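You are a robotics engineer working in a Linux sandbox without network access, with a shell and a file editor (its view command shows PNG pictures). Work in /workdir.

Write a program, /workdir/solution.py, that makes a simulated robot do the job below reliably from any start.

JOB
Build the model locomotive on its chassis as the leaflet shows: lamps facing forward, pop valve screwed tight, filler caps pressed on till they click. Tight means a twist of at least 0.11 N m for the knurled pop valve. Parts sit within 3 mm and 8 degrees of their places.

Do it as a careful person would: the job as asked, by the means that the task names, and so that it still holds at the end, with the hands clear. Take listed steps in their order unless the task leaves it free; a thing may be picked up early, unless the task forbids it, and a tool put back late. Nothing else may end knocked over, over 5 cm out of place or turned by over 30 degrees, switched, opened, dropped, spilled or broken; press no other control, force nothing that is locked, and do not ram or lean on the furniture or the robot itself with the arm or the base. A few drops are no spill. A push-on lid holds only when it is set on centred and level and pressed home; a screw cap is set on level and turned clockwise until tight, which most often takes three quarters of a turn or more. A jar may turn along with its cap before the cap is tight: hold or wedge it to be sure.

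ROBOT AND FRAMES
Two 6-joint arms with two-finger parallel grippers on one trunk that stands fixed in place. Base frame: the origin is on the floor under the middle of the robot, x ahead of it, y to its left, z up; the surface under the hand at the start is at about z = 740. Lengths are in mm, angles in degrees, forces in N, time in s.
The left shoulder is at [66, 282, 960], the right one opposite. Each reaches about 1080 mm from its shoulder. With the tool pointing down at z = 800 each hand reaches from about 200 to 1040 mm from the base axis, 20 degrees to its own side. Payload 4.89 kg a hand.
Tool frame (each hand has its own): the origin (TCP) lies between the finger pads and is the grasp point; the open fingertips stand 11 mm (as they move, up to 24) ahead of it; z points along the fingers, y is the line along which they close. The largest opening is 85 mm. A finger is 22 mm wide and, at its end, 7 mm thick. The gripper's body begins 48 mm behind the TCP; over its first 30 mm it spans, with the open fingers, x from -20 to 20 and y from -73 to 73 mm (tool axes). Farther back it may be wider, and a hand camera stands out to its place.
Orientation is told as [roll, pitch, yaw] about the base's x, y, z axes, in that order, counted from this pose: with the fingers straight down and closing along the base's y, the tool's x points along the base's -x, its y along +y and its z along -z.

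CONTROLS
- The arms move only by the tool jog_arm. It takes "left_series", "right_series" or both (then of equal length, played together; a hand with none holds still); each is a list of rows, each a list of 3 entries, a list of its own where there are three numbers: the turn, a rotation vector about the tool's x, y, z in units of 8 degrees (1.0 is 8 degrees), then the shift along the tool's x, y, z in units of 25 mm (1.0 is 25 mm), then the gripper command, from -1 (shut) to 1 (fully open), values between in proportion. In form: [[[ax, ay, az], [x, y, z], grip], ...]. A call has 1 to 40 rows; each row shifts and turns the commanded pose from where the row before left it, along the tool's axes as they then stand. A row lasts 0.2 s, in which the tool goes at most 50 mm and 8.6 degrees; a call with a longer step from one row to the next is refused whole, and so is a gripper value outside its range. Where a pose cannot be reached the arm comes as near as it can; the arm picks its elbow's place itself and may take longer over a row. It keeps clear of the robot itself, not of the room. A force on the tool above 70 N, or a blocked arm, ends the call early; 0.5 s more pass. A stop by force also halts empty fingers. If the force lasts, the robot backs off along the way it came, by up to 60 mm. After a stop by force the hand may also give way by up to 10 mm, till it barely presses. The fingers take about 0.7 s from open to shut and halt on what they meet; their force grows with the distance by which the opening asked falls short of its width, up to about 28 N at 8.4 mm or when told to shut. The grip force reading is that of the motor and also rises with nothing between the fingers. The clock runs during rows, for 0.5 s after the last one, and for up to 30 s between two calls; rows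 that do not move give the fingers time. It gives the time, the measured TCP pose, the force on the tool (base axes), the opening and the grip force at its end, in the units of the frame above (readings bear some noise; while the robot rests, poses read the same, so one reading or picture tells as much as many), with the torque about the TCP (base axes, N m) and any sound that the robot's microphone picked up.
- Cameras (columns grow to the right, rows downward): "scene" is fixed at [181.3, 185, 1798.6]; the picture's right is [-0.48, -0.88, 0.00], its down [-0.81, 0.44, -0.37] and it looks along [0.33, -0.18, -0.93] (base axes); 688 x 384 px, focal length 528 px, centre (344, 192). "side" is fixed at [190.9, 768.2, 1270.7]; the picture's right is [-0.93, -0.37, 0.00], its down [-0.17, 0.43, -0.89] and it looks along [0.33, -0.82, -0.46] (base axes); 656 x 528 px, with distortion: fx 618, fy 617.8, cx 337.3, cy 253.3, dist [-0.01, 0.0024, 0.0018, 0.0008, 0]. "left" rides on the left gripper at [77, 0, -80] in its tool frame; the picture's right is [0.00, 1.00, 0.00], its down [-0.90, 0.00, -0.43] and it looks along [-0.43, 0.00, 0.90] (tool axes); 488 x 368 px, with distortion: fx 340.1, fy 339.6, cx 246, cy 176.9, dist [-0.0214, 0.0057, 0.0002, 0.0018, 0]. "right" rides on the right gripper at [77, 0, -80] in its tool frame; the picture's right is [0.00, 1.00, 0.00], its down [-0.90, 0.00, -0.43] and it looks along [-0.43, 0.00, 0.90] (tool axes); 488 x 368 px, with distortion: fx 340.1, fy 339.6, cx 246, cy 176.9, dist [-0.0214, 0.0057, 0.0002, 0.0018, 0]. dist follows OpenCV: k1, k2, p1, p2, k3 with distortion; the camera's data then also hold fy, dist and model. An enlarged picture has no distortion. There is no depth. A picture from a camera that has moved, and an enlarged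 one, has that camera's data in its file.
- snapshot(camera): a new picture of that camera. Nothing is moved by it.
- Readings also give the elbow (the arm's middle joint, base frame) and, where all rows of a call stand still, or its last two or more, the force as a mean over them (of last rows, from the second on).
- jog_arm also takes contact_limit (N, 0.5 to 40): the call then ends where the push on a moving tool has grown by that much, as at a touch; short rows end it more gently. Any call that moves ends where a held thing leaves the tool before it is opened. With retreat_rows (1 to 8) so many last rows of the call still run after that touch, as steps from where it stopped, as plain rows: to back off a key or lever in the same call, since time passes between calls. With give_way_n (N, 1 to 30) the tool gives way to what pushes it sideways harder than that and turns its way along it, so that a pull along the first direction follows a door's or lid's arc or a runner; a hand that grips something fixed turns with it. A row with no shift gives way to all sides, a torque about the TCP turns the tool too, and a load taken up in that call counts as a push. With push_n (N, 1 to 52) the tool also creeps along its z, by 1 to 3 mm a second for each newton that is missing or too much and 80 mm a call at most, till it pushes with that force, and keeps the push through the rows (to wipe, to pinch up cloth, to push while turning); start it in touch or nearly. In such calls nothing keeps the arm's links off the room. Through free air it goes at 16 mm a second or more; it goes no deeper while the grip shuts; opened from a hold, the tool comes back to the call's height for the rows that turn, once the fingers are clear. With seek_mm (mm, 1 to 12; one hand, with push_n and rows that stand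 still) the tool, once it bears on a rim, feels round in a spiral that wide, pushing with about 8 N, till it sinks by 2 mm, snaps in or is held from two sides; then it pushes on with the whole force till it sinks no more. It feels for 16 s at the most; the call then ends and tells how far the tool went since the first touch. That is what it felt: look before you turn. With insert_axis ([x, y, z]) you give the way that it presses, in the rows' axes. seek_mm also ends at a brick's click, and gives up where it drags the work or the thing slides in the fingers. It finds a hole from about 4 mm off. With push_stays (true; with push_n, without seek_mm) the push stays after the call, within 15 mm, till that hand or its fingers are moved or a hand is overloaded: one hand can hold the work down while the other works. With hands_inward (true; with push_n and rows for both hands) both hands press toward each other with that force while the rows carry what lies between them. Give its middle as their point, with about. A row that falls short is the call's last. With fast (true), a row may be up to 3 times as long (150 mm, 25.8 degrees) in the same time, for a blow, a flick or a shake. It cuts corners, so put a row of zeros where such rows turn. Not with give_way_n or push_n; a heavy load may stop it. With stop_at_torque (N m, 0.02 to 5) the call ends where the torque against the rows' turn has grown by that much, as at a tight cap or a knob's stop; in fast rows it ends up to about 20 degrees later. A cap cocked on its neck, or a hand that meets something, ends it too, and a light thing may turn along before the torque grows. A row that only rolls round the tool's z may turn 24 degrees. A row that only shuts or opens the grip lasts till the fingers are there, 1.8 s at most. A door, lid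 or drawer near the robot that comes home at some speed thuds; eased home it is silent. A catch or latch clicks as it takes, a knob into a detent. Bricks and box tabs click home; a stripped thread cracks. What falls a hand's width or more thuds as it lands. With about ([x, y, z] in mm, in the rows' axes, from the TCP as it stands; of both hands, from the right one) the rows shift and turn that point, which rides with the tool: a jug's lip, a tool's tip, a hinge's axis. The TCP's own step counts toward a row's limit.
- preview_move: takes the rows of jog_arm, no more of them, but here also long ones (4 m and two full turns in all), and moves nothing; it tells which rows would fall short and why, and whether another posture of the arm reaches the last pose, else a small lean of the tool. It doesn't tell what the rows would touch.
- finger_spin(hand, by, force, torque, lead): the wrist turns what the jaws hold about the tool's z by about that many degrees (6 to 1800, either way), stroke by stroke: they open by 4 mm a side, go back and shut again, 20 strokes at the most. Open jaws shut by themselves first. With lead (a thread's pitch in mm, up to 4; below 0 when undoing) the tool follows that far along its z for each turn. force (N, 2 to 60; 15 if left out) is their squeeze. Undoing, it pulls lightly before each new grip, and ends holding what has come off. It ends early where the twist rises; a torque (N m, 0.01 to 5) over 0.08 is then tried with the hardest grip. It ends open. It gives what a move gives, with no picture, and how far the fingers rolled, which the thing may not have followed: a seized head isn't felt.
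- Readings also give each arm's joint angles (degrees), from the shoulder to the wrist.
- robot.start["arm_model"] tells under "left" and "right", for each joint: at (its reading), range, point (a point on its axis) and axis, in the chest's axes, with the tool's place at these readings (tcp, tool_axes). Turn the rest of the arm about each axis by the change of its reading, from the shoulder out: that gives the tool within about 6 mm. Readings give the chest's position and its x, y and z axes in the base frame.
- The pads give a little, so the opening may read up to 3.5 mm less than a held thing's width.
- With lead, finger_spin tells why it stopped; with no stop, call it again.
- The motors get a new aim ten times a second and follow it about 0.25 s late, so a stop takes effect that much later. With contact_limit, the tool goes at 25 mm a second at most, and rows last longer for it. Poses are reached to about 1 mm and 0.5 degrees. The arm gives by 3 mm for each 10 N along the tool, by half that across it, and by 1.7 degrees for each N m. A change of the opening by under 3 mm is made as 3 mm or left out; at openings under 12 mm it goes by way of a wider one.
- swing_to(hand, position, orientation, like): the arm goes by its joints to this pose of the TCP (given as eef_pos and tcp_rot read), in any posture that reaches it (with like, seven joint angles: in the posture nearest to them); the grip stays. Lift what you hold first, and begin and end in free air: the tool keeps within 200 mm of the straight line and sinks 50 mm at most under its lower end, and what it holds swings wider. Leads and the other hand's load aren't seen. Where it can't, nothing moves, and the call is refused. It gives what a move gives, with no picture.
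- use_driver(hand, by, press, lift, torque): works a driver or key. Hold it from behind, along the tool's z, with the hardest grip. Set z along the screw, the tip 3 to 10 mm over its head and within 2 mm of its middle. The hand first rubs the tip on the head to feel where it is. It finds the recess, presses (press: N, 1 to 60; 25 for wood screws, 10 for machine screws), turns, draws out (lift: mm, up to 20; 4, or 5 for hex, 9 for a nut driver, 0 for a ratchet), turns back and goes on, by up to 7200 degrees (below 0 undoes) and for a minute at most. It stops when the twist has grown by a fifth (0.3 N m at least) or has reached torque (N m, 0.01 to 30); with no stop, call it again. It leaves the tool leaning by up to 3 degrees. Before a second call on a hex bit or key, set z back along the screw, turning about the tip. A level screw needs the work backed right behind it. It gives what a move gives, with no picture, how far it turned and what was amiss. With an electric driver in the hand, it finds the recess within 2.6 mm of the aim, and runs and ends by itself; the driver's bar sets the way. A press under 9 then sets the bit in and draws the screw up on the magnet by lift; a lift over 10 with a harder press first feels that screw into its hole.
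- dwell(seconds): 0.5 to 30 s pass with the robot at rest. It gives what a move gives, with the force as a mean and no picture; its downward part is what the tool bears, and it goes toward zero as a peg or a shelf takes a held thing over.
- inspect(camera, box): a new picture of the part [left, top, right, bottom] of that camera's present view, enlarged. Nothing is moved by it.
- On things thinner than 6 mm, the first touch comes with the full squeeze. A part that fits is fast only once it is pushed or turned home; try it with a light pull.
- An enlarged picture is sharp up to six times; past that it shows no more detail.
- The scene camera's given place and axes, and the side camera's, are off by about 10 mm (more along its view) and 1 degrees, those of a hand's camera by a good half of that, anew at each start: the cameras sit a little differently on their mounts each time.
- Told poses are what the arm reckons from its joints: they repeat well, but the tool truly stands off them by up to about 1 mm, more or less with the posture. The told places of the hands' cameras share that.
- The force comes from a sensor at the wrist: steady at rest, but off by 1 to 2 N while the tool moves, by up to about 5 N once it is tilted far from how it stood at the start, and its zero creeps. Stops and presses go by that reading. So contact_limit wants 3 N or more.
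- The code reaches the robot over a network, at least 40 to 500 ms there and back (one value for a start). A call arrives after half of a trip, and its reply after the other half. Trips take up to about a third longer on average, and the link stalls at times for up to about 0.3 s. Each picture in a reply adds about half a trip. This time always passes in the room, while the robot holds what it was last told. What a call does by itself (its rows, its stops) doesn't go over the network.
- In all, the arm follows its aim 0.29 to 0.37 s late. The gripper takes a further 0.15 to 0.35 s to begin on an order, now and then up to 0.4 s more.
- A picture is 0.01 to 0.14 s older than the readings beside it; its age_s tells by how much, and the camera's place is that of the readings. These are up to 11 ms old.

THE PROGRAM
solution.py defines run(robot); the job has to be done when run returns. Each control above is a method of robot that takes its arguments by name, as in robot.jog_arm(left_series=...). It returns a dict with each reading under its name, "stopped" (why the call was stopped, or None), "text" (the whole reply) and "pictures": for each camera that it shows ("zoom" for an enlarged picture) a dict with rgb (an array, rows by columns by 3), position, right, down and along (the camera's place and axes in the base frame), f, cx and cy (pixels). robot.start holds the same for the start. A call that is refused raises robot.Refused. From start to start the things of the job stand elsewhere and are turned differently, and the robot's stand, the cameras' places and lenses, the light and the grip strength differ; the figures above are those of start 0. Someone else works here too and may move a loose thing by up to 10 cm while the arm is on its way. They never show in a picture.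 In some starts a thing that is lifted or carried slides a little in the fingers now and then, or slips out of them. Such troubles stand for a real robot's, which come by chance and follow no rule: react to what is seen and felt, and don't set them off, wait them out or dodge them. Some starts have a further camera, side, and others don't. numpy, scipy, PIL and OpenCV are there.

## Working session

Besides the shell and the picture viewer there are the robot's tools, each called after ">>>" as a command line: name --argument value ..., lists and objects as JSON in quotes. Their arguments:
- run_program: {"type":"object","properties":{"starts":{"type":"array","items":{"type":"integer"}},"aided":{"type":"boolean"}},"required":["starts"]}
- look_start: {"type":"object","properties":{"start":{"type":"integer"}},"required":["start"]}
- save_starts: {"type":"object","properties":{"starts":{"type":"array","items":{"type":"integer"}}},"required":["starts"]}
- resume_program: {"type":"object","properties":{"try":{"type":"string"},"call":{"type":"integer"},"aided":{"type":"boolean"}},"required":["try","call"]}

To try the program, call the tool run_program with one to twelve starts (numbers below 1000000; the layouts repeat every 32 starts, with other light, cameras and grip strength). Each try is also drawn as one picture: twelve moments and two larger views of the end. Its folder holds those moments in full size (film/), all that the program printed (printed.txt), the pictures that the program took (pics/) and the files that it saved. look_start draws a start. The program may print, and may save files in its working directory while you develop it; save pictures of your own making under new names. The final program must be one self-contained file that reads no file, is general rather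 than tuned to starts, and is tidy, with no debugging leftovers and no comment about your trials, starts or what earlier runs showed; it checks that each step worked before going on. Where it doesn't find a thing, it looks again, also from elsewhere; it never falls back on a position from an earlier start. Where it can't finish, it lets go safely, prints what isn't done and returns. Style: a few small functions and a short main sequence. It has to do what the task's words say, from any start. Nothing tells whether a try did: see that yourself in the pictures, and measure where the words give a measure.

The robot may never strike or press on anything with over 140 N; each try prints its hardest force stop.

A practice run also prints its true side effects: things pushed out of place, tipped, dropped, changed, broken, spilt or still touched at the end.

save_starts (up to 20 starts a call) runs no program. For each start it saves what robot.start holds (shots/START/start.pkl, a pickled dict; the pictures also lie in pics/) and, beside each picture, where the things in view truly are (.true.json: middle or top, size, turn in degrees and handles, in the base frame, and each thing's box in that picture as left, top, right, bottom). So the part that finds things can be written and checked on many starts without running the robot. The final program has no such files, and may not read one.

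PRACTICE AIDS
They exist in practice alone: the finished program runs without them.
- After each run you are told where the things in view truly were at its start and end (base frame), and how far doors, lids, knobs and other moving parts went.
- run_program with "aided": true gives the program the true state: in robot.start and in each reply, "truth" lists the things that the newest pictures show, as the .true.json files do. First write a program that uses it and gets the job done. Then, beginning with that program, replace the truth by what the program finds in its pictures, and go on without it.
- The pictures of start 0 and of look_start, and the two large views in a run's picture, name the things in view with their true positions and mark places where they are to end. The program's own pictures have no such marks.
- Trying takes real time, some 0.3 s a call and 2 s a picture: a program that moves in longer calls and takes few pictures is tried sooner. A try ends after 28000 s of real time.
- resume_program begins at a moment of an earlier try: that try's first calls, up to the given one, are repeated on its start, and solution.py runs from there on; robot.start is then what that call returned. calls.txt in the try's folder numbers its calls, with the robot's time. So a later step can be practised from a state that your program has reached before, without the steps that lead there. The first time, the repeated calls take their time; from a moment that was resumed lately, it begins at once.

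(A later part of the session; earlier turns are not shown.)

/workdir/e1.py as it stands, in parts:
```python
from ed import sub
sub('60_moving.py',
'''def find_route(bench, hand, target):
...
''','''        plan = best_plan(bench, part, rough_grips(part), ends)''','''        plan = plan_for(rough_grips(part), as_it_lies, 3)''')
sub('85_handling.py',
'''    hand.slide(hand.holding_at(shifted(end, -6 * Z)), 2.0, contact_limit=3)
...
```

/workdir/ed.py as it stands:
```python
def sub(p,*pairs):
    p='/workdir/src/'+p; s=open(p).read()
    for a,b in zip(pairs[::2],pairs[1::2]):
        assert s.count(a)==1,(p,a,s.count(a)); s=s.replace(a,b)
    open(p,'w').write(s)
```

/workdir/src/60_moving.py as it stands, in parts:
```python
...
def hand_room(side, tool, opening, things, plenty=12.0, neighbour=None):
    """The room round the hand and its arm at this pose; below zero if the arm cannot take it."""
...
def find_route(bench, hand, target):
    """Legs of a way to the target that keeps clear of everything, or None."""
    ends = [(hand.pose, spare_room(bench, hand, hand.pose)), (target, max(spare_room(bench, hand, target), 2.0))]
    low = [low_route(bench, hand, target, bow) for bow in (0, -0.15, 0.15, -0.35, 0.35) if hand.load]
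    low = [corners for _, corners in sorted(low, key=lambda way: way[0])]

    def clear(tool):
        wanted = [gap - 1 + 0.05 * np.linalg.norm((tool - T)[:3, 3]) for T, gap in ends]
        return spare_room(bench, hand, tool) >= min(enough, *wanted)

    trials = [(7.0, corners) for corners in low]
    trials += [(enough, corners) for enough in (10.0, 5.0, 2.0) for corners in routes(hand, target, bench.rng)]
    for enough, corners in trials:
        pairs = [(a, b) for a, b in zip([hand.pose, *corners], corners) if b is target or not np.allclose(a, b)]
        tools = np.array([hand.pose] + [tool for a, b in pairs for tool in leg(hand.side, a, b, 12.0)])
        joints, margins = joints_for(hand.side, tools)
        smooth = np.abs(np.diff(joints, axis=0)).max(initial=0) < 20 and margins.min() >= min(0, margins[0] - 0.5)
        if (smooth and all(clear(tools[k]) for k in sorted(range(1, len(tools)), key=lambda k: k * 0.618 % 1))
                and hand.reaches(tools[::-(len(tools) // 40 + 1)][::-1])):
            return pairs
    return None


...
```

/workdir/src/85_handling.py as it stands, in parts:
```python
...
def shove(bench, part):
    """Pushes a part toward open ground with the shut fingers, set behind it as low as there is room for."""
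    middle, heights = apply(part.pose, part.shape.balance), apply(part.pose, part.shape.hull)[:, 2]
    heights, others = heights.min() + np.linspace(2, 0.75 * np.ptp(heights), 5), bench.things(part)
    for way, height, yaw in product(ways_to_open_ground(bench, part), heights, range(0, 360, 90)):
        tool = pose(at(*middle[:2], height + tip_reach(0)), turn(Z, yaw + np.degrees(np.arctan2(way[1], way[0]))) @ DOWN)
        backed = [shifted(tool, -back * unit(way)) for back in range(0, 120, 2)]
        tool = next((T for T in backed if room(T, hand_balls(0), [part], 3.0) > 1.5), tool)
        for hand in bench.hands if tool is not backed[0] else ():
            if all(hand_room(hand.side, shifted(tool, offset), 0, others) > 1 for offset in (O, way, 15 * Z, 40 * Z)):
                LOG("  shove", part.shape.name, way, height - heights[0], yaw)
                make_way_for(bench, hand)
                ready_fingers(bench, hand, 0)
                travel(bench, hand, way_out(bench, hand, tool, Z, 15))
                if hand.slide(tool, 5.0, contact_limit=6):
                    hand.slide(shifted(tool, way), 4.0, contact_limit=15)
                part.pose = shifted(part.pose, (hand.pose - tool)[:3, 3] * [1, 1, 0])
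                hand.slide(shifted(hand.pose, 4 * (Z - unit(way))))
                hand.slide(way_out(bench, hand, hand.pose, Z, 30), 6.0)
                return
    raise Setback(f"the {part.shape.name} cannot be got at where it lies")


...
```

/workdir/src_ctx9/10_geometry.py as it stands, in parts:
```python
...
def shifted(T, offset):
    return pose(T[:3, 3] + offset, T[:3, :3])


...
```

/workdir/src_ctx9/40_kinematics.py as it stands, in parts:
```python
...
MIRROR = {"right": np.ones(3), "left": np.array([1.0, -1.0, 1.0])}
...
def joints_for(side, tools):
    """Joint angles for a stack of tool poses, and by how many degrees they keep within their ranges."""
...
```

```bash
cd /workdir && cat src/50_hand.py src/70_looking.py src/72_finding.py
```

```text
class Setback(Exception):
    """Something did not go as planned."""


class DeadEnd(Exception):
    """The job cannot be finished."""


class Hand:
    """One arm with its gripper and camera."""

    def __init__(self, robot, side):
        self.robot, self.side = robot, side
        self.lens = robot.start["pictures"][side]
        self.lens_error, self.zoom_error, self.bias = pose(), 1.0, O      # found by calibrate()
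        self.cast = None                                        # the mat's shade in this camera
        self.skews = []                                         # told places of the camera less those of the tool
        self.load = None                                        # the held part and its pose in the tool's frame
        self.width = 0.0                                        # the opening at which it was gripped
        self.tried = []                                         # tool poses of the grips that came to nothing
        self.clicked = False
        self.note(robot.start)
        self.asked = min(self.opening, OPEN)

    def note(self, reply):
        rotation = Rotation.from_euler("xyz", reply[f"{self.side}_tcp_rot"], degrees=True).as_matrix() @ DOWN
        self.reading = pose(reply[f"{self.side}_eef_pos"], rotation)
        self.pose = shifted(self.reading, self.bias + np.mean(self.skews or [O], axis=0))
        self.opening, self.force = reply[f"{self.side}_opening"], np.array(reply[f"{self.side}_contact_force"])
        self.clicked |= "snap" in str(reply.get("heard"))
        if self.load:
            self.load[0].pose = self.pose @ self.load[1]
        return reply

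    @property
    def holds(self):
        return self.load is not None and self.opening > self.width - 5

    def holding_at(self, place):
        """The tool's pose that brings the held part to this place."""
        return place @ inverse(self.load[1])

    @property
    def mount(self):
        return CAMERA_MOUNT @ self.lens_error

    @property
    def joints(self):
        return joints_for(self.side, self.pose)[0]

    def rows(self, tools):
        steps = [inverse(a) @ b for a, b in zip([self.pose, *tools], tools)]
        grip = float(np.clip(2 * self.asked / OPEN - 1, -1, 1))
        return [[(turn_vector(step) / 8).tolist(), (step[:3, 3] / 25).tolist(), grip] for step in steps]

    def reaches(self, tools):
        return "fall short" not in self.robot.preview_move(**{f"{self.side}_series": self.rows(tools)})["text"]

    def play(self, tools, **options):
        """Leads the tool through the poses, one row each; returns the last reply."""
        rows = self.rows(tools)
        for first in range(0, len(rows), 40):
            reply = self.note(self.robot.jog_arm(**{f"{self.side}_series": rows[first:first + 40]}, **options))
            if self.load and not self.holds:
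                raise Setback(f"the {self.load[0].shape.name} has left the fingers")
            if reply["stopped"]:
                break
        return reply

    def slide(self, target, step=10.0, **options):
        """Goes straight to a pose nearby; tells whether nothing stopped it."""
        return not self.play(between(self.pose, target, step), **options)["stopped"]

    def set_fingers(self, opening):
        self.asked = opening
        self.play([self.pose])

    def push(self, direction, force, rows=5, **options):
        """Presses along a direction given in the base frame."""
        axis = (self.pose[:3, :3].T @ direction).tolist()
        return self.play([self.pose] * rows, push_n=force, insert_axis=axis, **options)

    def view(self, points=None):
        """A picture from the hand's camera, enlarged round the points."""
        size = np.array(self.lens["rgb"].shape[1::-1])
        if points is None:
            return self.view_of(0 * size, size)
        pixels = View(self.lens, self.pose @ self.mount).project(points)
        half = size / 2 * np.clip(((np.ptp(pixels, axis=0) + 24) / size).max(), 1 / 5, 1)
        middle = np.clip((pixels.min(0) + pixels.max(0)) / 2, half, size - half)
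        return self.view_of(middle - half, middle + half)

    def quarters(self):
        half = np.array(self.lens["rgb"].shape[1::-1]) / 2
        return [self.view_of(corner, corner + half) for corner in half * grid((0, 1), (0, 1))]

    def view_of(self, low, high):
        picture = self.robot.inspect(camera=self.side, box=np.r_[low, high].round().astype(int).tolist())["pictures"]["zoom"]
        told = told_pose(picture)
        self.skews.append(told[:3, 3] - apply(self.reading, CAMERA_MOUNT[:3, 3]))
        self.pose = shifted(told, self.bias) @ inverse(CAMERA_MOUNT)
        picture = {**picture, "f": picture["f"] * self.zoom_error}
        return View(picture, self.pose @ self.mount, [Thing(finger_shape(round(self.opening)), self.pose)])


def told_pose(picture):
    u, _, vt = np.linalg.svd(np.c_[picture["right"], picture["down"], picture["along"]])
    return pose(picture["position"], u @ vt)


def between(start, end, step, degrees=6.0):
    """Evenly spaced poses that lead from one pose to another."""
    shift, rotation = end[:3, 3] - start[:3, 3], turn_vector(end @ inverse(start))
    count = int(max(np.linalg.norm(shift) / step, np.linalg.norm(rotation) / degrees)) + 1
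    return [nudged(start, np.r_[shift, rotation] * k / count, start[:3, 3]) for k in range(1, count + 1)]
# ---------------------------------------------------------------- looking

PATCH = Shape(box(MAT, (-60, 60), (-50, 50), (0, 2)))
STATIONS = [(90, -150), (70, 90), (350, 110), (370, -140)]       # on the hand's half of the table
DECK_HEIGHT = 740 - TABLE_TOP


def viewpoints(hand, target, distances, leans):
    """Tool poses that aim the camera at the target, the directions that it is seen from, and the effort of each."""
    heading, lean, spin, distance = grid(range(0, 360, 30), leans, range(0, 360, 40), distances).T
    axes = Rotation.from_euler("ZYZ", np.c_[heading, 180 - lean, spin], degrees=True).as_matrix()
    tools = poses(target - distance[:, None] * axes[:, :, 2], axes) @ inverse(hand.mount)
    joints, margins = joints_for(hand.side, tools)
    tilts = angle_between(tools[:, :3, 2], -Z)
    effort = np.abs(joints - hand.joints).max(1) / 120 + (tilts / 60) ** 2 + (distance - min(distances)) / 150
    usable = (margins > 3) & (tilts < 65)
    return tools[usable], -axes[usable, :, 2], effort[usable]


def aim(bench, hand, thing, views, distances, leans, face=None):
    """Goes to where the thing is in plain sight: from another side than in the earlier views, or facing a side of it."""
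    tools, sides, cost = viewpoints(hand, thing.centre, distances, leans)
    points = apply(thing.pose, thing.shape.cloud[::len(thing.shape.cloud) // 40])
    others, things = bench.things(thing), bench.things()
    for side in np.unique(sides.round(3), axis=0):
        cost[sides @ side > 0.999] += 4 * hidden(thing.centre + distances[0] * side, points, others, 3.0).mean()
    for view in views:
        cost += 3 * np.clip(1 - angle_between(sides, view.eye - thing.centre) / 55, 0, 1)
    if face is not None:
        cost += angle_between(sides, face) / 15
    for tool in islice((tool for tool in tools[np.argsort(cost)] if hand_room(hand.side, tool, OPEN, things) >= 12), 12):
        route = find_route(bench, hand, tool)
        if route:
            return follow(hand, route)
    raise Setback("no place to look from")


def next_view(bench, hand, thing, views, distances=(175, 220, 280), leans=(12, 30, 48), face=None):
    aim(bench, hand, thing, views, distances, leans, face)
    return hand.view(apply(thing.pose, thing.shape.hull))


def overlook(bench, hand, spot, earlier=(), face=None):
    """Pictures of the surroundings of a spot on the table."""
    aim(bench, hand, Thing(PATCH, pose(spot)), earlier, (380, 440, 520), (8, 22, 36), face)
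    return hand.quarters()


def call_up(bench, hand):
    """Gives the hand the room to itself and opens its fingers, which would block its camera's view."""
    make_way_for(bench, hand)
    if hand.asked < OPEN:
        ready_fingers(bench, hand, OPEN)
    return hand


def hand_for(bench, spot):
    """The hand that looks after this part of the table; near the middle, the one that is already at work."""
    x = apply(inverse(bench.frame), spot)[0]
    return call_up(bench, max(bench.hands, key=lambda hand: MIRROR[hand.side][1] * x - 280 * is_parked(hand)))


def chassis_in(view, guess):
    """The chassis's pose in a picture, and how well the picture bears it out."""
    fits = [fit_edges(CHASSIS, T, [view], reaches=(6, 6, 4, 2.5, 1.5, 1, 0.6, 0.5), prior=leeway(20, 5))
            for T in (guess, spot_chassis(view, guess[2, 3])[0]) if angle_between(T[:3, 0], guess[:3, 0]) < 20]
    return max(((T, edge_support(CHASSIS, T, [view])[0]) for T in fits), key=lambda fit: fit[1])


def calibrate(bench, hand):
    """Finds how the hand's camera sits on its mount by looking at the chassis from several sides.

    Returns the chassis's pose as this hand sees it."""
    views, traced, guess = [], [], bench.chassis.pose
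    for distances, leans in 2 * [((300,), (12,)), ((230,), (42,)), ((300,), (42,)), ((190,), (12, 30)),
                                 ((230,), (42,)), ((360,), (30,))]:
        aim(bench, hand, Thing(CHASSIS, guess), views, distances, leans)
        views.append(hand.view(apply(guess, CHASSIS.hull * 1.1)))
        T, support = chassis_in(views[-1], guess)
        LOG("  chassis", support, P6(inverse(guess) @ T))
        if support > 0.4:
            edges = visible_edges(CHASSIS, T, views[-1], [])
            guess = guess if traced else pose(T[:3, 3], aligning(T[:3, 2], Z) @ T[:3, :3])
            traced.append((views[-1], edges[:, :3], *trace_edges(views[-1], T, edges, 0.5)[:3]))
        if len(traced) == 6:
            break
    if len(traced) < 4:
        raise Setback("the chassis is not where it seemed to be")

    def chassis_at(x):
        return nudged(guess, np.r_[x[6:9], 0, 0, x[9]], guess[:3, 3])

    def misses(x):
        found = []
        for view, points, steps, normals, trust in traced:
            undone = view.camera @ inverse(nudged(pose(), x[:6], O)) @ inverse(view.camera)
            pixels = view.middle + (view.project(apply(undone @ chassis_at(x), points)) - view.middle) * (1 + x[10] / 100)
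            found.append(trust * np.sum((pixels - steps) * normals, 1))
        return np.concatenate(found)

    x = least_squares(misses, least_squares(misses, np.zeros(11), loss="soft_l1").x, loss="cauchy", f_scale=0.5).x
    hand.lens_error, hand.zoom_error = hand.lens_error @ nudged(pose(), x[:6], O), hand.zoom_error * (1 + x[10] / 100)
    hand.cast = Evidence(traced[0][0], bench.things()).cast
    LOG("calibration", hand.side, x.round(2), np.median(np.abs(misses(x))), P6(chassis_at(x)))
    return chassis_at(x)


def get_bearings(bench):
    """Finds the chassis, and the table with it, and tunes both hands to agree on where it is."""
    pictures, (right, left) = bench.robot.start["pictures"], bench.hands
    for _ in range(3):
        found = [spot_chassis(View(picture, told_pose(picture)), DECK_HEIGHT) for picture in pictures.values()]
        facing_robot = [(T, clarity) for T, clarity in found if T[:2, 1] @ T[:2, 3] > 0 and clarity > 0.5]
        LOG("spotted", [(P6(T), round(c, 2)) for T, c in found])
        try:
            if facing_robot:
                bench.settle(max(facing_robot, key=lambda fit: fit[1])[0])
                bench.settle(calibrate(bench, call_up(bench, right)))
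                left.bias = left.bias + (bench.frame - calibrate(bench, call_up(bench, left)))[:3, 3]
                return
        except Setback as setback:
            print(f"Looking again: {setback}.")
        for hand in bench.hands:
            park(bench, hand)
        pictures = {name: bench.robot.snapshot(camera=name)["pictures"][name] for name in pictures}
    raise DeadEnd("the chassis was not found")
# ---------------------------------------------------------------- keeping track of the loose parts

LARGEST_FIRST = [BOILER, BUNKER, FRONT, ROOF, TANK, SMOKEBOX, DOOR, GAS, DOME, CHIMNEY, VALVE, BUFFER, LAMP, CAP]
IN_HOLDER = pose(at(228.5, -50.5, -44), turn(Y, 90))            # where the smokebox door is kept


@dataclass
class Sighting:
    part: Thing
    support: float          # the share of its edges that the pictures bear out
    match: float            # how well its colours agree, up to 1
    front: float            # how clearly its badge shows, up to 1; below zero if that side is seen to be blank
    merit: float

    @property
    def likely(self):
        return self.support > (0.45 if self.match > 0.1 else 0.55)


def badge_side(part):
    """The direction that the part's badge faces; straight down if it has none."""
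    return part.pose[:3, :3] @ part.shape.badge.facing if part.shape.badge else -Z


def badge_seen(part, views, others):
    """From 1 where the part's badge stands out to -1 where it is lacking; 0 if no picture shows that side."""
    verdicts, badge = [], part.shape.badge
    for view in views if badge else ():
        spots = [apply(part.pose, points) for points in (badge.inside, badge.beside)]
        spots = [points[view.shows(points) & ~hidden(view.eye, points, [part, *others, *view.riders])] for points in spots]
        if angle_between(view.eye - part.centre, badge_side(part)) < 72 and min(map(len, spots)) > 4:
            inside, beside = (np.median(view.tones[tuple(view.project(points).round().astype(int).T[::-1])], 0)
                              for points in spots)
            verdicts.append(np.clip(2 * (inside - beside) @ badge.weights - 1, -1, 1))
    return np.mean(verdicts or [0.0])


def sighting(bench, kind, T, evidence, others):
    """Fits a part to the pictures from a first guess and rates the result."""
    centre = apply(T, kind.centre)
    evidence = [e for e in evidence if e.view.shows(centre, -kind.radius * e.view.scale(centre))]
    views = [e.view for e in evidence]
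    others = [other for other in others if other.distance(centre[None])[0] < kind.radius + 100]
    part = Thing(kind, fit_edges(kind, T, views, others))
    support, count = edge_support(kind, part.pose, views, others)
    if any(other.shape is kind and np.linalg.norm(other.centre - part.centre) < kind.half.min() for other in others):
        support = 0.0                   # that is the other one of the pair
    gain, area, seen = exact_gain(part, evidence)
    match, spaces = gain / max(area, 1) / SURE, gaps(part.pose, balls_of(kind), others)
    astray = max(spaces.min(), -spaces[balls_of(kind)[:, 2] >= 0].min())       # afloat, or sunk into something
    belief = (0.1 + np.exp(-(max(astray - 1.5, 0) / 5) ** 2)) * (1.0 if part.pose[2, 2] > 0.9 else 0.85)
    front = badge_seen(part, views, others)
    merit = max(match + 0.2, 0.05) * support ** 2 * belief * 2 ** front * area * count ** 0.5 / seen ** 1.5
    return Sighting(part, support, match, front, merit)


def turned_round(part, evidence, floor, rng):
    """Other ways in which the part might lie at the same place: flipped about its middle, or at rest on any side."""
    kind, foot = part.shape, at(*part.centre[:2], floor(part.centre))
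    flips = part.pose @ pose(kind.centre) @ poses(O, Rotation.create_group("O").as_matrix()) @ pose(-kind.centre)
    groups = [flips, *[np.array([pose(foot, turn(Z, yaw)) @ rest for yaw in range(0, 360, 15)]) for rest in kind.rests]]
    gains = [quick_gains(kind, group, evidence) for group in groups]
    enough = 0.6 * max(each.max() for each in gains)
    return [*refined(kind, np.concatenate(groups), evidence, floor, rng, 3),
            *[T for group, each in zip(groups, gains) if each.max() > enough
              for T in distinct(kind, group[each > enough], each[each > enough], 5 if group is flips else 1, 0.5)]]


def locate(bench, kind, evidence, hints=(), without=None, search=True, duds=()):
    """The best sighting of such a part at the hinted places or among what the pictures leave unexplained, or None."""
    others, rng = bench.things(without), bench.rng
    hints = [*hints, *[bench.frame @ IN_HOLDER] * (kind is DOOR)]

    def best_of(places, *rivals):
        return max([*rivals, *[sighting(bench, kind, T, evidence, others) for T in places]], key=lambda s: s.merit)

    def hopeful(places):
        places = np.reshape(places, (-1, 4, 4))
        for dud in duds:
            places = places[np.linalg.norm(places[:, :3, 3] - dud.centre, axis=1) > kind.radius + 30]
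        return places

    colours = np.flatnonzero(np.bincount(kind.skin[:, 6].astype(int)) > 0.17 * len(kind.skin)) if search else []
    places = hopeful([*hints, *[T for colour in colours for T in first_guesses(kind, colour, evidence, rng, 2500)]])
    if not len(places):
        return None
    best = best_of([*hopeful(hints), *refined(kind, places, evidence, bench.floor, rng, 3)] if search else hints[:1])
    if search:
        best = best_of(turned_round(best.part, evidence, bench.floor, rng), best)
    if kind.badge:
        best = best_of(best.part.pose @ kind.badge.mixups, best)
    for _ in range(5):
        if best.merit > 0 and best.support < 0.62:
            best = best_of([nudged(best.part.pose, rng.normal(size=6) * [3, 3, 1.5, 4, 4, 4], best.part.centre)], best)
    return best


def enter_parts(bench, kinds, evidence, hints=()):
    """Adds the missing parts that the pictures show to the loose ones, the clearest cases first."""
    hints, duds = list(hints), list(bench.duds)
    for needed in (0.66, 0.55, 0, 0, 0, 0, 0):
        for kind in kinds:
            while bench.missing(kind):
                found = locate(bench, kind, evidence, [part.pose for part in hints if part.shape is kind],
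                               duds=[part for part in duds if part.shape is kind and not needed])
                LOG("  survey", needed, kind.name, *([found.support, found.match, P6(inverse(bench.frame) @ found.part.pose).round()] if found else []))
                if found and found.likely and found.support < needed:
                    hints.append(found.part)
                elif found and not found.likely and not needed:
                    duds.append(found.part)
                if not found or not found.likely or found.support < needed:
                    break
                bench.loose.append(found.part)
                for each in evidence:
                    each.add(found.part)


def place_leaflet(bench, evidence):
    """The leaflet stands where it best covers what does not look like the table's top."""
    def cover(T):
        total = 0.0
        for e in evidence:
            pixels = np.flatnonzero(e.expected == WOOD)[::23]
            covered = Thing(LEAFLET, T).hits(e.view.eye, e.rays[pixels])[0] < e.depths[pixels]
            total += np.sum(e.gains(MOTLEY, pixels[covered]) - SURE / 2)
        return total

    T = bench.frame @ LEAFLET_FOOT
    for axis, most, step in ((0, 200, 10), (1, 48, 4), (0, 10, 2)):
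        T = max((shifted(T, way * bench.frame[:3, axis]) for way in range(-most, most + 1, step)), key=cover)
    LOG("  leaflet", P6(inverse(bench.frame) @ T))
    bench.leaflet.shape, bench.leaflet.pose = LEAFLET, T
    for e in evidence:
        e.add(bench.leaflet)


def survey(bench):
    """Looks over the whole table, never twice from the same places, and finds all loose parts anew."""
    evidence = []
    for hand in sorted(bench.hands, key=lambda hand: is_parked(hand)):
        for x, y in STATIONS + bench.rng.uniform(-1, 1, (len(STATIONS), 2)) * (50 if bench.loose else 0):
            spot = apply(bench.frame, at(MIRROR[hand.side][1] * x, y, MAT_TOP + 5))
            views = overlook(bench, call_up(bench, hand), spot, face=bench.frame[:3, :3] @ at(0, y / 500, 1))
            evidence += [Evidence(view, bench.things(bench.leaflet, *bench.loose), hand.cast) for view in views]
    place_leaflet(bench, evidence)
    earlier, bench.loose = bench.loose, []
    enter_parts(bench, LARGEST_FIRST, evidence, earlier)


def has_moved(bench, part, views):
    """Whether the pictures show the part's place plainly and do not bear it out there."""
    others = bench.things(part)
    T = fit_edges(part.shape, part.pose, views, others, (1.2, 0.7, 0.4), leeway(1.5, 2))
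    support, count = edge_support(part.shape, T, views, others)
    LOG(*["  moved?", part.shape.name, support, count] * int(count > 0 and support < 0.55))
    return count > 40 and support < 0.5


def look_around(bench, part):
    """Searches for a lost part round the place where it was last known to be, and for those that it may have shifted."""
    if not bench.missing(part.shape):
        return
    spot, views = at(*part.centre[:2], bench.floor(part.centre) + 5), []
    hand = hand_for(bench, spot)
    for _ in range(2):
        views += overlook(bench, hand, spot, views[:1])
    shifted_too = [other for other in bench.loose if has_moved(bench, other, views)]
    bench.loose = [other for other in bench.loose if other not in shifted_too]
    evidence = [Evidence(view, bench.things(), hand.cast) for view in views]
    sought = [part, *shifted_too]
    enter_parts(bench, [kind for kind in LARGEST_FIRST if any(each.shape is kind for each in sought)], evidence, sought)
    bench.loose += [other for other in shifted_too if bench.missing(other.shape)]


def examine(bench, part, search=True):
    """Looks closely at a part from two sides or more and corrects its pose; tells whether it is there."""
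    hand, kind, evidence = hand_for(bench, part.centre), part.shape, []
    for count in range(1, 6):
        face = badge_side(part) if evidence and -0.5 < badge_side(part)[2] < 0.9 else None
        view = next_view(bench, hand, part, [each.view for each in evidence], face=face)
        evidence.append(Evidence(view, bench.things(part), hand.cast))
        if count == 1:
            continue
        found = locate(bench, kind, evidence, [part.pose], part, search)
        LOG("  examined", kind.name, hand.side, view.index, *([found.support, found.match, found.front, P6(inverse(part.pose) @ found.part.pose).round(1)] if found else []))
        if not found or not found.likely:
            if not found or found.support < 0.25 or count > 2:
                break
            continue
        part.pose = found.part.pose
        whole = [each.view for each in evidence if each.view.shows(apply(part.pose, kind.hull)).all()]
        if len(whole) > 1 and (found.front > 0.3 or badge_side(part)[2] < -0.5 or count > 3):
            return True
    bench.duds += [part] * search
    return False


def find_part(bench, kind, near):
    """The nearest loose part of this kind, just examined."""
    for count in range(8):
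        while bench.lost:
            look_around(bench, bench.lost.pop())
        if count == 4:
            bench.duds.clear()
        if bench.missing(kind):
            survey(bench)
        parts = [part for part in bench.loose if part.shape is kind]
        if parts:
            part = min(parts, key=lambda part: np.linalg.norm(part.centre - near))
            if examine(bench, part):
                return part
            bench.lose(part)
    raise DeadEnd(f"no {kind.name} was found")
```

```bash
cd /workdir && cat ed.py && cat src/40_kinematics.py | sed -n 1,89p
```

```text
def sub(p,*pairs):
    p='/workdir/src/'+p; s=open(p).read()
    for a,b in zip(pairs[::2],pairs[1::2]):
        assert s.count(a)==1,(p,a,s.count(a)); s=s.replace(a,b)
    open(p,'w').write(s)
# ---------------------------------------------------------------- the robot's body
# The left arm is the mirror image of the right one.

SHOULDER = at(60, -420, 960)
UPPER_ARM, FOREARM, SIDESTEP, WRIST, HAND = 425.0, 392.0, 134.0, 100.0, 242.0
JOINT_RANGE = np.array([[-120, 120], [-45, 108], [14, 156], [-40, 250], [22, 158], [-168, 168]])
MIRROR = {"right": np.ones(3), "left": np.array([1.0, -1.0, 1.0])}
CAMERA_MOUNT = pose(at(76.87, 0, -80.07), turn(Y, -25.455) @ turn(Z, 90))
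OPEN = 85.0
EXTRA_ROOM = np.array([0, 0, 1, 1] * 2 + [1.2, 1.2] + [3] * 4)       # wanted round each of the hand's boxes


def joints_for(side, tools):
    """Joint angles for a stack of tool poses, and by how many degrees they keep within their ranges."""
    x, z, position = (tools[..., :3, k] * MIRROR[side] for k in (0, 2, 3))
    wrist = position - HAND * z - SHOULDER
    span = np.maximum(np.hypot(wrist[..., 0], wrist[..., 1]), SIDESTEP)
    swing = np.arctan2(wrist[..., 1], wrist[..., 0]) - np.arcsin(SIDESTEP / span)
    ahead = np.stack([np.cos(swing), np.sin(swing), 0 * swing], -1)
    across = np.cross(Z, ahead)
    link = unit(np.cross(z, across))
    out, up = np.sum((wrist - WRIST * link) * ahead, -1), (wrist - WRIST * link)[..., 2]
    elbow = np.arccos(np.clip((out ** 2 + up ** 2 - UPPER_ARM ** 2 - FOREARM ** 2) / (2 * UPPER_ARM * FOREARM), -1, 1))
    lift = np.arctan2(out, up) - np.arctan2(FOREARM * np.sin(elbow), UPPER_ARM + FOREARM * np.cos(elbow))
    pitch = np.arctan2(link[..., 2], np.sum(link * ahead, -1))
    bend = np.arccos(np.clip(np.sum(z * across, -1), -1, 1))
    roll = np.arctan2(-np.sum(x * np.cross(z, link), -1), -np.sum(x * link, -1))
    joints = np.degrees(np.stack([swing, lift, elbow, lift + elbow + pitch, bend, roll], -1))
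    return joints, np.minimum(joints - JOINT_RANGE[:, 0], JOINT_RANGE[:, 1] - joints).min(-1)


def arm_at(side, joints):
    """The tool's pose at these joint angles, and balls (centre, radius) that fill the arm from its foot on."""
    swing, lift, elbow, wrist, bend, roll = np.radians(joints)
    ahead = at(np.cos(swing), np.sin(swing))
    across = np.cross(Z, ahead)
    upper, fore, link = (np.sin(a) * ahead + np.cos(a) * Z
                         for a in (lift, lift + elbow, lift + elbow - wrist + np.pi / 2))
    z = np.sin(bend) * np.cross(across, link) + np.cos(bend) * across
    x = -np.cos(roll) * link - np.sin(roll) * np.cross(z, link)
    end = SHOULDER + UPPER_ARM * upper + FOREARM * fore
    cuff = end + SIDESTEP * across + WRIST * link
    balls = [(SHOULDER + way * Z, 65) for way in (-120, -60, 0, 30)]
    balls += [(SHOULDER + 138 * across + way * upper, 62) for way in np.linspace(0, UPPER_ARM, 8)]
    balls += [(end + 7 * across - way * fore, 50) for way in np.linspace(FOREARM, 0, 9)]
    balls += [(end - 15 * across, 48), (end + 70 * across, 45), (cuff - (WRIST + 15) * link, 48), (cuff - 55 * link, 45)]
    balls += [(cuff + way * z, 45) for way in (-20, 20, 60, 100)]
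    x, z, position = (v * MIRROR[side] for v in (x, z, cuff + HAND * z))
    return (pose(position, np.c_[x, np.cross(z, x), z]),
            np.array([np.r_[centre * MIRROR[side], radius] for centre, radius in balls]))


def tip_reach(opening):
    """How far the fingertips stand ahead of the tool's origin."""
    return np.sqrt(57.15 ** 2 - (opening / 2 - 5.7) ** 2) - 33.0


def finger_boxes(opening):
    """Pads, their backs and the knuckles as spans along the tool's axes."""
    inner, tip = opening / 2, tip_reach(opening)
    one = [((-11, 11), (inner, inner + 7.5), (tip - 37.5, tip)),
           ((-8, 8), (inner + 7.5, inner + 14.5), (tip - 37.5, tip - 6.5)),
           ((-15, 15), (inner + 2, inner + 20), (tip - 43, tip - 37.5)),
           ((-19.5, 19.5), (inner, inner + 36), (tip - 60, tip - 43))]
    return one + [(x, (-y[1], -y[0]), z) for x, y, z in one]


def hand_boxes(opening):
    elbows = max(69, opening / 2 + 36)
    return finger_boxes(opening) + [
        ((-19.5, 19.5), (-opening / 2 - 48, opening / 2 + 48) if opening < 42 else (-elbows, elbows), (-56, -50)),
        ((-20, 20), (-elbows, elbows), (-98, -56)), ((-38, 38), (-38, 38), (-160, -98)),
        ((-54, -29), (-19, 19), (-122, -84)), ((64, 90), (-16, 16), (-117, -84)), ((38, 100), (-16, 16), (-125, -100))]


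@lru_cache(maxsize=None)
def finger_shape(opening):
    return Shape([piece for spans in finger_boxes(opening) for piece in box(MOTLEY, *spans)])


@lru_cache(maxsize=None)
def hand_balls(opening):
    """Points on the hand's surface, each with the extra room that it wants round it."""
    found = []
    for spans, extra in zip(hand_boxes(opening), EXTRA_ROOM):
        points = grid(*[np.linspace(a, b, int((b - a) / (8 if extra else 3)) + 2) for a, b in spans])
        outer = np.any(np.isclose(points[:, :, None], np.array(spans)), axis=(1, 2))
        found.append(np.c_[points[outer], np.full(outer.sum(), extra)])
    return np.vstack(found)
```

```bash
cd /workdir && python3 - <<'E'
from ed import sub
sub('60_moving.py',
"margins.min() >= min(0, margins[0] - 0.5)",
"margins.min() >= min(0, margins[[0, -1]].min() - 0.5)")
sub('85_handling.py',
"""        for hand in bench.hands if tool is not backed[0] else ():
            if all(hand_room(hand.side, shifted(tool, offset), 0, others) > 1 for offset in (O, way, 15 * Z, 40 * Z)):
""",
"""        stages = np.array([shifted(tool, offset) for offset in (O, way, 15 * Z, 40 * Z, way + 40 * Z)])
        for hand in sorted(bench.hands, key=lambda hand: MIRROR[hand.side][1] * middle[1]) if tool is not backed[0] else ():
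            if joints_for(hand.side, stages)[1].min() > 3 and all(hand_room(hand.side, T, 0, others) > 1 for T in stages):
""")
E
python3 build.py x_stress.py; ls runs | tail -3; cat devhooks.py
```

```text
2399 lines
024_start41
025_start64
025_start68
import builtins, time, pickle, os, traceback
_LOG = None; _T0 = time.time(); _NOW = [0.0, 0]; SAVED = []
np.set_printoptions(precision=2, suppress=True, linewidth=200)
def LOG(*a):
    global _LOG
    if not a: return
    if _LOG is None: _LOG = open(os.environ.get("DEVLOG", "log.txt"), "w")
    a = [round(float(x), 2) if isinstance(x, (float, np.floating)) else x for x in a]
    builtins.print("[%4.0f %4.0f #%d]" % (time.time() - _T0, _NOW[0], _NOW[1]), *a, file=_LOG, flush=True)
def P6(T): return np.r_[T[:3, 3], turn_vector(T)].round(2)
class Spy:
    """passes calls on, counts them and logs stops and sounds"""
    def __init__(s, robot): s._r = robot; s.start = robot.start; s.Refused = robot.Refused; s.last = robot.start
    def __getattr__(s, name):
        f = getattr(s._r, name)
        def call(**k):
            r = f(**k); _NOW[1] += 1; s.last = r
            if 'time_s' in r: _NOW[0] = r['time_s']
            extra = {n: v for n, v in r.items() if not n.startswith(('left', 'right', 'chest')) and n not in ('text', 'pictures', 'time_s', 'truth', 'stops so far') and v}
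            if extra or name == 'finger_spin' or 'seek_mm' in k or 'out of reach' in r['text'] or 'fall short' in r['text']:
                LOG('   <', name, {n: v for n, v in k.items() if 'series' not in n}, extra, '|', ' / '.join(l for l in r['text'].splitlines() if not l.startswith(('left_', 'right_', 'chest', 'time_s', 'left joints', 'right joints')))[:330])
            return r
        return call
_view = Hand.view_of
def _saved_view(self, *a):
    v = _view(self, *a); v.index = len(SAVED); v.call = _NOW[1]
    SAVED.append(dict(call=_NOW[1], side=self.side, jpg=cv2.imencode('.png', v.rgb, [cv2.IMWRITE_PNG_COMPRESSION, 1])[1], f=v.f, cx=v.middle[0], cy=v.middle[1], camera=v.camera, tool=self.pose, opening=self.opening,
                      truth=self.robot.last.get('truth'), known=[(getattr(t.shape, 'name', ''), t.pose.copy()) for t in (BENCH[0].loose + list(BENCH[0].built.values()))], nloose=len(BENCH[0].loose),
                      frame=BENCH[0].frame.copy(), chassis=BENCH[0].chassis.pose.copy(), cast=self.cast, held=self.load and self.load[0].shape.name, by=traceback.extract_stack()[-4:-1][::-1].__repr__().count('overlook') and 'overlook' or [f.name for f in traceback.extract_stack()[-5:-1]]))
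    return v
Hand.view_of = _saved_view
BENCH = []
_init = Bench.__init__
def _binit(self, robot): _init(self, robot); BENCH[:] = [self]
Bench.__init__ = _binit
def dump(): pickle.dump(SAVED, open('views.pkl', 'wb'))
def overlay(view, things, scale=1, others=()):
    im = cv2.resize(view.rgb, None, fx=scale, fy=scale, interpolation=cv2.INTER_CUBIC)
    for t in things:
        e = visible_edges(t.shape, t.pose, view, [o for o in others if o is not t])
        for u in view.project(apply(t.pose, e[:, :3])): cv2.circle(im, tuple(np.round((u + .5) * scale - .5).astype(int)), 0 if scale < 2 else 1, (0, 255, 255), -1)
    return im
_run = run
def run(robot):
    try: _run(Spy(robot))
    except Exception: LOG(traceback.format_exc())
    dump()
```

>>> run_program --starts '[34,40,43,44,46,47]'

```text
start 34: the program ran to its end; ended at 2109 s after 1087 calls; force stops 0; side effects: none; picture: runs/026_start34/film.png
truly, at the start (base frame, mm): side tank middle [460.0, 140.0, 767.0], turned 82.0 degrees; side tank middle [545.0, 22.0, 767.0], turned -140.0 degrees; green boiler middle [644.0, 265.0, 785.0], turned -45.0 degrees; black smokebox middle [973.0, -95.0, 786.0], turned 0.0 degrees; smokebox door middle [911.0, -161.0, 777.0], turned -45.0 degrees; copper capped chimney middle [1050.0, -287.0, 763.0], turned -93.0 degrees; brass dome middle [1078.0, -221.0, 755.0], turned -86.0 degrees; red gas tank middle [739.0, -168.0, 771.0], turned -77.0 degrees; cab front middle [595.0, 159.0, 797.0], turned -45.0 degrees; coal bunker middle [535.0, 219.0, 797.0], turned -45.0 degrees; cab roof middle [951.0, -330.0, 758.0], turned -87.0 degrees; front buffer middle [784.0, -190.0, 757.0], turned -135.0 degrees; white head lamp middle [851.0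, -205.0, 761.0], turned -141.0 degrees; front buffer middle [791.0, -134.0, 757.0], turned 121.0 degrees; white head lamp middle [630.0, -2.0, 761.0], turned -129.0 degrees; tank filler cap middle [728.0, -40.0, 755.0], turned 65.0 degrees
truly, at the end (base frame, mm): side tank middle [757.0, 8.0, 839.0], turned -45.0 degrees; side tank middle [813.0, 63.0, 839.0], turned 135.0 degrees; green boiler middle [789.0, 32.0, 857.0], turned -44.0 degrees; black smokebox middle [842.0, -21.0, 858.0], turned -45.0 degrees; smokebox door middle [857.0, -35.0, 855.0], turned -45.0 degrees; copper capped chimney middle [843.0, -21.0, 906.0], turned -92.0 degrees; brass dome middle [805.0, 17.0, 895.0], turned -43.0 degrees; red gas tank middle [727.0, 94.0, 843.0], turned 162.0 degrees; cab front middle [743.0, 78.0, 869.0], turned -45.0 degrees; coal bunker middle [707.0, 114.0, 869.0], turned -45.0 degrees; cab roof middle [728.0, 93.0, 919.0], turned 135.0 degrees; front buffer middle [849.0, -74.0, 807.0], turned -44.0 degrees; white head lamp middle [894.0, -15.0, 833.0], turned -45.0 degrees; front buffer middle [895.0, -28.0, 807.0], turned -43.0 degrees; white head lamp middle [835.0, -72.0, 833.0], turned -44.0 degrees; tank filler cap middle [813.0, 63.0, 858.0], turned -94.0 degrees
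Setback: the side tank has left the fingers.
Setback: the side tank has left the fingers.
Setback: the coal bunker has left the fingers.
Setback: the cab front has left the fingers.
Setback: the cab roof has left the fingers.
Setback: the buffer has left the fingers.
The locomotive is built.

start 40: the program ran to its end; ended at 2772 s after 1605 calls; force stops 0; side effects: loco buffer1 on the floor; picture: runs/026_start40/film.png
truly, at the start (base frame, mm): side tank middle [402.0, 231.0, 767.0], turned 168.0 degrees; side tank middle [383.0, -36.0, 766.0], turned 73.0 degrees; green boiler middle [677.0, 258.0, 785.0], turned -104.0 degrees; black smokebox middle [643.0, -260.0, 786.0], turned 174.0 degrees; smokebox door middle [567.0, -236.0, 771.0], turned -1.0 degrees; copper capped chimney middle [692.0, -345.0, 763.0], turned -106.0 degrees; brass dome middle [644.0, -431.0, 755.0], turned 26.0 degrees; red gas tank middle [461.0, -252.0, 771.0], turned 38.0 degrees; cab front middle [533.0, 192.0, 797.0], turned -90.0 degrees; coal bunker middle [533.0, 277.0, 797.0], turned -90.0 degrees; cab roof middle [445.0, -383.0, 761.0], turned 162.0 degrees; front buffer middle [460.0, -105.0, 756.0], turned -74.0 degrees; white head lamp middle [455.0, -22.0, 761.0], turned 83.0 degrees; front buffer middle [388.0, -172.0, 753.0], turned 170.0 degrees; white head lamp middle [408.0, 55.0, 761.0], turned -165.0 degrees; tank filler cap middle [499.0, 125.0, 755.0], turned 10.0 degrees
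truly, at the end (base frame, mm): side tank middle [542.0, -30.0, 839.0], turned -90.0 degrees; side tank middle [620.0, -30.0, 839.0], turned 90.0 degrees; green boiler middle [581.0, -35.0, 857.0], turned -89.0 degrees; black smokebox middle [581.0, -111.0, 858.0], turned -90.0 degrees; smokebox door middle [581.0, -131.0, 855.0], turned -89.0 degrees; copper capped chimney middle [581.0, -111.0, 906.0], turned -120.0 degrees; brass dome middle [582.0, -57.0, 895.0], turned -71.0 degrees; red gas tank middle [581.0, 53.0, 843.0], turned 56.0 degrees; cab front middle [581.0, 30.0, 869.0], turned -90.0 degrees; coal bunker middle [581.0, 81.0, 869.0], turned -90.0 degrees; cab roof middle [581.0, 53.0, 919.0], turned -90.0 degrees; front buffer middle [613.0, -152.0, 807.0], turned -90.0 degrees; white head lamp middle [622.0, -142.0, 833.0], turned -89.0 degrees; front buffer middle [154.0, -54.0, 19.0], turned 152.0 degrees; white head lamp middle [540.0, -142.0, 833.0], turned -90.0 degrees; tank filler cap middle [542.0, -30.0, 859.0], turned 8.0 degrees
Setback: the side tank has left the fingers.
Setback: the smokebox has left the fingers.
Setback: the chimney has left the fingers.
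Setback: the dome has left the fingers.
Setback: the pop valve has left the fingers.
Setback: the gas tank has left the fingers.
Setback: the coal bunker has left the fingers.
Setback: the cab front has left the fingers.
Setback: the buffer has left the fingers.
Setback: the buffer has left the fingers.
Setback: the lamp has left the fingers.
Not done: buffer.

start 43: the program ran to its end; ended at 2056 s after 1093 calls; force stops 0; side effects: none; picture: runs/026_start43/film.png
truly, at the start (base frame, mm): side tank middle [555.0, 420.0, 763.0], turned 72.0 degrees; side tank middle [519.0, 129.0, 767.0], turned -102.0 degrees; green boiler middle [774.0, 342.0, 785.0], turned -92.0 degrees; black smokebox middle [730.0, -183.0, 786.0], turned -90.0 degrees; smokebox door middle [630.0, -208.0, 777.0], turned -90.0 degrees; copper capped chimney middle [667.0, -269.0, 772.0], turned 57.0 degrees; brass dome middle [712.0, -386.0, 755.0], turned 73.0 degrees; red gas tank middle [514.0, -206.0, 771.0], turned 73.0 degrees; cab front middle [633.0, 242.0, 797.0], turned -90.0 degrees; coal bunker middle [633.0, 327.0, 797.0], turned -90.0 degrees; cab roof middle [564.0, -336.0, 760.0], turned -71.0 degrees; front buffer middle [538.0, -79.0, 757.0], turned 14.0 degrees; white head lamp middle [531.0, 58.0, 761.0], turned -11.0 degrees; front buffer middle [481.0, -143.0, 747.0], turned 106.0 degrees; white head lamp middle [601.0, -153.0, 761.0], turned 153.0 degrees; tank filler cap middle [600.0, 62.0, 755.0], turned -75.0 degrees
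truly, at the end (base frame, mm): side tank middle [642.0, 20.0, 839.0], turned -90.0 degrees; side tank middle [720.0, 20.0, 839.0], turned 90.0 degrees; green boiler middle [680.0, 15.0, 857.0], turned -89.0 degrees; black smokebox middle [681.0, -60.0, 858.0], turned -90.0 degrees; smokebox door middle [681.0, -81.0, 855.0], turned -90.0 degrees; copper capped chimney middle [681.0, -61.0, 906.0], turned 95.0 degrees; brass dome middle [681.0, -7.0, 895.0], turned 151.0 degrees; red gas tank middle [680.0, 103.0, 843.0], turned 158.0 degrees; cab front middle [680.0, 80.0, 869.0], turned -90.0 degrees; coal bunker middle [680.0, 131.0, 869.0], turned -90.0 degrees; cab roof middle [680.0, 102.0, 919.0], turned 90.0 degrees; front buffer middle [713.0, -102.0, 807.0], turned -91.0 degrees; white head lamp middle [640.0, -92.0, 833.0], turned -90.0 degrees; front buffer middle [648.0, -102.0, 807.0], turned -90.0 degrees; white head lamp middle [722.0, -92.0, 833.0], turned -91.0 degrees; tank filler cap middle [720.0, 20.0, 858.0], turned -138.0 degrees
Setback: the smokebox has left the fingers.
Setback: the dome has left the fingers.
Setback: the gas tank has left the fingers.
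Setback: the coal bunker has left the fingers.
Setback: the cab front has left the fingers.
Setback: the lamp has left the fingers.
The locomotive is built.

start 44: the program ran to its end; ended at 3314 s after 1781 calls; force stops 0; side effects: loco buffer1 on the floor; picture: runs/026_start44/film.png
truly, at the start (base frame, mm): side tank middle [421.0, 174.0, 767.0], turned 143.0 degrees; side tank middle [758.0, 184.0, 767.0], turned -39.0 degrees; green boiler middle [646.0, 278.0, 785.0], turned 46.0 degrees; black smokebox middle [658.0, -81.0, 786.0], turned 162.0 degrees; smokebox door middle [968.0, -119.0, 768.0], turned -107.0 degrees; copper capped chimney middle [1036.0, -97.0, 772.0], turned -76.0 degrees; brass dome middle [840.0, -311.0, 759.0], turned -24.0 degrees; red gas tank middle [696.0, -28.0, 771.0], turned -172.0 degrees; cab front middle [595.0, 159.0, 797.0], turned -45.0 degrees; coal bunker middle [535.0, 219.0, 797.0], turned -45.0 degrees; cab roof middle [940.0, -357.0, 754.0], turned -3.0 degrees; front buffer middle [777.0, -172.0, 757.0], turned 159.0 degrees; white head lamp middle [591.0, -72.0, 748.0], turned -20.0 degrees; front buffer middle [709.0, -105.0, 757.0], turned 41.0 degrees; white head lamp middle [880.0, 68.0, 761.0], turned 86.0 degrees; tank filler cap middle [659.0, 144.0, 755.0], turned -127.0 degrees
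truly, at the end (base frame, mm): side tank middle [758.0, 8.0, 839.0], turned 135.0 degrees; side tank middle [813.0, 63.0, 839.0], turned -45.0 degrees; green boiler middle [789.0, 32.0, 857.0], turned -45.0 degrees; black smokebox middle [843.0, -21.0, 858.0], turned -45.0 degrees; smokebox door middle [857.0, -36.0, 855.0], turned -45.0 degrees; copper capped chimney middle [843.0, -21.0, 906.0], turned -106.0 degrees; brass dome middle [805.0, 17.0, 895.0], turned 115.0 degrees; red gas tank middle [727.0, 94.0, 843.0], turned -165.0 degrees; cab front middle [743.0, 78.0, 869.0], turned 135.0 degrees; coal bunker middle [707.0, 114.0, 869.0], turned -45.0 degrees; cab roof middle [727.0, 93.0, 919.0], turned 135.0 degrees; front buffer middle [895.0, -28.0, 807.0], turned -43.0 degrees; white head lamp middle [893.0, -15.0, 833.0], turned -45.0 degrees; front buffer middle [460.0, 130.0, 8.0], turned -90.0 degrees; white head lamp middle [835.0, -73.0, 833.0], turned -45.0 degrees; tank filler cap middle [813.0, 63.0, 858.0], turned -59.0 degrees
Setback: the filler cap has left the fingers.
Setback: the smokebox has left the fingers.
Setback: the chimney has left the fingers.
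Setback: the pop valve has left the fingers.
Setback: something is in the way of the gas tank.
Not set down yet: something lies under the gas tank.
Not set down yet: something lies under the gas tank.
Not set down yet: something lies under the gas tank.
Not set down yet: something lies under the gas tank.
Setback: the coal bunker has left the fingers.
Setback: the cab front has left the fingers.
Setback: the cab roof has left the fingers.
Setback: the fingers did not close on the lamp.
Setback: the lamp has left the fingers.
Setback: the lamp has left the fingers.
Not done: buffer.

start 46: the program ran to its end; ended at 2490 s after 1342 calls; force stops 0; side effects: none; picture: runs/026_start46/film.png
truly, at the start (base frame, mm): side tank middle [313.0, 276.0, 767.0], turned -67.0 degrees; side tank middle [327.0, 127.0, 767.0], turned -90.0 degrees; green boiler middle [561.0, 256.0, 785.0], turned 35.0 degrees; black smokebox middle [302.0, 24.0, 786.0], turned -78.0 degrees; smokebox door middle [430.0, -258.0, 777.0], turned -90.0 degrees; copper capped chimney middle [300.0, -309.0, 772.0], turned -79.0 degrees; brass dome middle [550.0, -440.0, 755.0], turned 20.0 degrees; red gas tank middle [312.0, -153.0, 771.0], turned -17.0 degrees; cab front middle [433.0, 192.0, 797.0], turned -90.0 degrees; coal bunker middle [433.0, 277.0, 797.0], turned -90.0 degrees; cab roof middle [383.0, -362.0, 763.0], turned -16.0 degrees; front buffer middle [276.0, -235.0, 752.0], turned 160.0 degrees; white head lamp middle [454.0, -211.0, 761.0], turned 40.0 degrees; front buffer middle [374.0, -114.0, 757.0], turned 19.0 degrees; white head lamp middle [388.0, -193.0, 761.0], turned 9.0 degrees; tank filler cap middle [395.0, 131.0, 755.0], turned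 46.0 degrees
truly, at the end (base frame, mm): side tank middle [442.0, -30.0, 839.0], turned 90.0 degrees; side tank middle [520.0, -30.0, 839.0], turned -90.0 degrees; green boiler middle [481.0, -35.0, 857.0], turned -90.0 degrees; black smokebox middle [481.0, -111.0, 858.0], turned -90.0 degrees; smokebox door middle [481.0, -131.0, 854.0], turned -90.0 degrees; copper capped chimney middle [481.0, -111.0, 906.0], turned -71.0 degrees; brass dome middle [481.0, -57.0, 895.0], turned -79.0 degrees; red gas tank middle [481.0, 53.0, 843.0], turned -170.0 degrees; cab front middle [481.0, 30.0, 869.0], turned 90.0 degrees; coal bunker middle [481.0, 81.0, 869.0], turned -90.0 degrees; cab roof middle [482.0, 52.0, 919.0], turned 90.0 degrees; front buffer middle [448.0, -152.0, 807.0], turned -90.0 degrees; white head lamp middle [439.0, -142.0, 833.0], turned -90.0 degrees; front buffer middle [513.0, -152.0, 807.0], turned -90.0 degrees; white head lamp middle [522.0, -142.0, 833.0], turned -91.0 degrees; tank filler cap middle [442.0, -30.0, 858.0], turned 166.0 degrees
Setback: the side tank has left the fingers.
Setback: the side tank has left the fingers.
Setback: the filler cap has left the fingers.
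Setback: the boiler has left the fingers.
Setback: the smokebox has left the fingers.
Setback: something is in the way of the gas tank.
Not set down yet: the gas tank has left the fingers.
Setback: the coal bunker has left the fingers.
Setback: the cab front has left the fingers.
Setback: the cab roof has left the fingers.
Setback: the buffer has left the fingers.
The locomotive is built.

start 47: the program ran to its end; ended at 2884 s after 1384 calls; force stops 0; side effects: loco buffer0 on the floor; picture: runs/026_start47/film.png
truly, at the start (base frame, mm): side tank middle [453.0, 279.0, 767.0], turned 71.0 degrees; side tank middle [443.0, 139.0, 767.0], turned 87.0 degrees; green boiler middle [725.0, 286.0, 785.0], turned 156.0 degrees; black smokebox middle [637.0, -217.0, 786.0], turned 162.0 degrees; smokebox door middle [476.0, -45.0, 768.0], turned 157.0 degrees; copper capped chimney middle [756.0, -276.0, 763.0], turned -33.0 degrees; brass dome middle [470.0, -289.0, 764.0], turned -53.0 degrees; red gas tank middle [484.0, 35.0, 771.0], turned 63.0 degrees; cab front middle [583.0, 192.0, 797.0], turned -90.0 degrees; coal bunker middle [583.0, 277.0, 797.0], turned -90.0 degrees; cab roof middle [636.0, -438.0, 748.0], turned -97.0 degrees; front buffer middle [404.0, -185.0, 746.0], turned 9.0 degrees; white head lamp middle [718.0, -92.0, 761.0], turned -81.0 degrees; front buffer middle [474.0, -177.0, 756.0], turned -115.0 degrees; white head lamp middle [507.0, -106.0, 761.0], turned -70.0 degrees; tank filler cap middle [531.0, -36.0, 755.0], turned 28.0 degrees
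truly, at the end (base frame, mm): side tank middle [591.0, -29.0, 839.0], turned -90.0 degrees; side tank middle [670.0, -30.0, 839.0], turned -90.0 degrees; green boiler middle [630.0, -35.0, 857.0], turned -89.0 degrees; black smokebox middle [631.0, -110.0, 858.0], turned -90.0 degrees; smokebox door middle [631.0, -131.0, 855.0], turned -90.0 degrees; copper capped chimney middle [631.0, -110.0, 906.0], turned -98.0 degrees; brass dome middle [631.0, -57.0, 895.0], turned 120.0 degrees; red gas tank middle [631.0, 53.0, 843.0], turned 127.0 degrees; cab front middle [630.0, 30.0, 869.0], turned -90.0 degrees; coal bunker middle [631.0, 81.0, 869.0], turned -90.0 degrees; cab roof middle [631.0, 53.0, 919.0], turned -90.0 degrees; front buffer middle [44.0, -355.0, 8.0], turned 161.0 degrees; white head lamp middle [671.0, -141.0, 833.0], turned -90.0 degrees; front buffer middle [663.0, -152.0, 807.0], turned -90.0 degrees; white head lamp middle [589.0, -142.0, 833.0], turned -90.0 degrees; tank filler cap middle [591.0, -29.0, 858.0], turned -73.0 degrees
Setback: the side tank has left the fingers.
Setback: the side tank has left the fingers.
Setback: the filler cap has left the fingers.
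Setback: the chimney has left the fingers.
Setback: the coal bunker has left the fingers.
Setback: the cab roof has left the fingers.
Setback: the buffer has left the fingers.
Setback: the lamp has left the fingers.
Not done: buffer.
```

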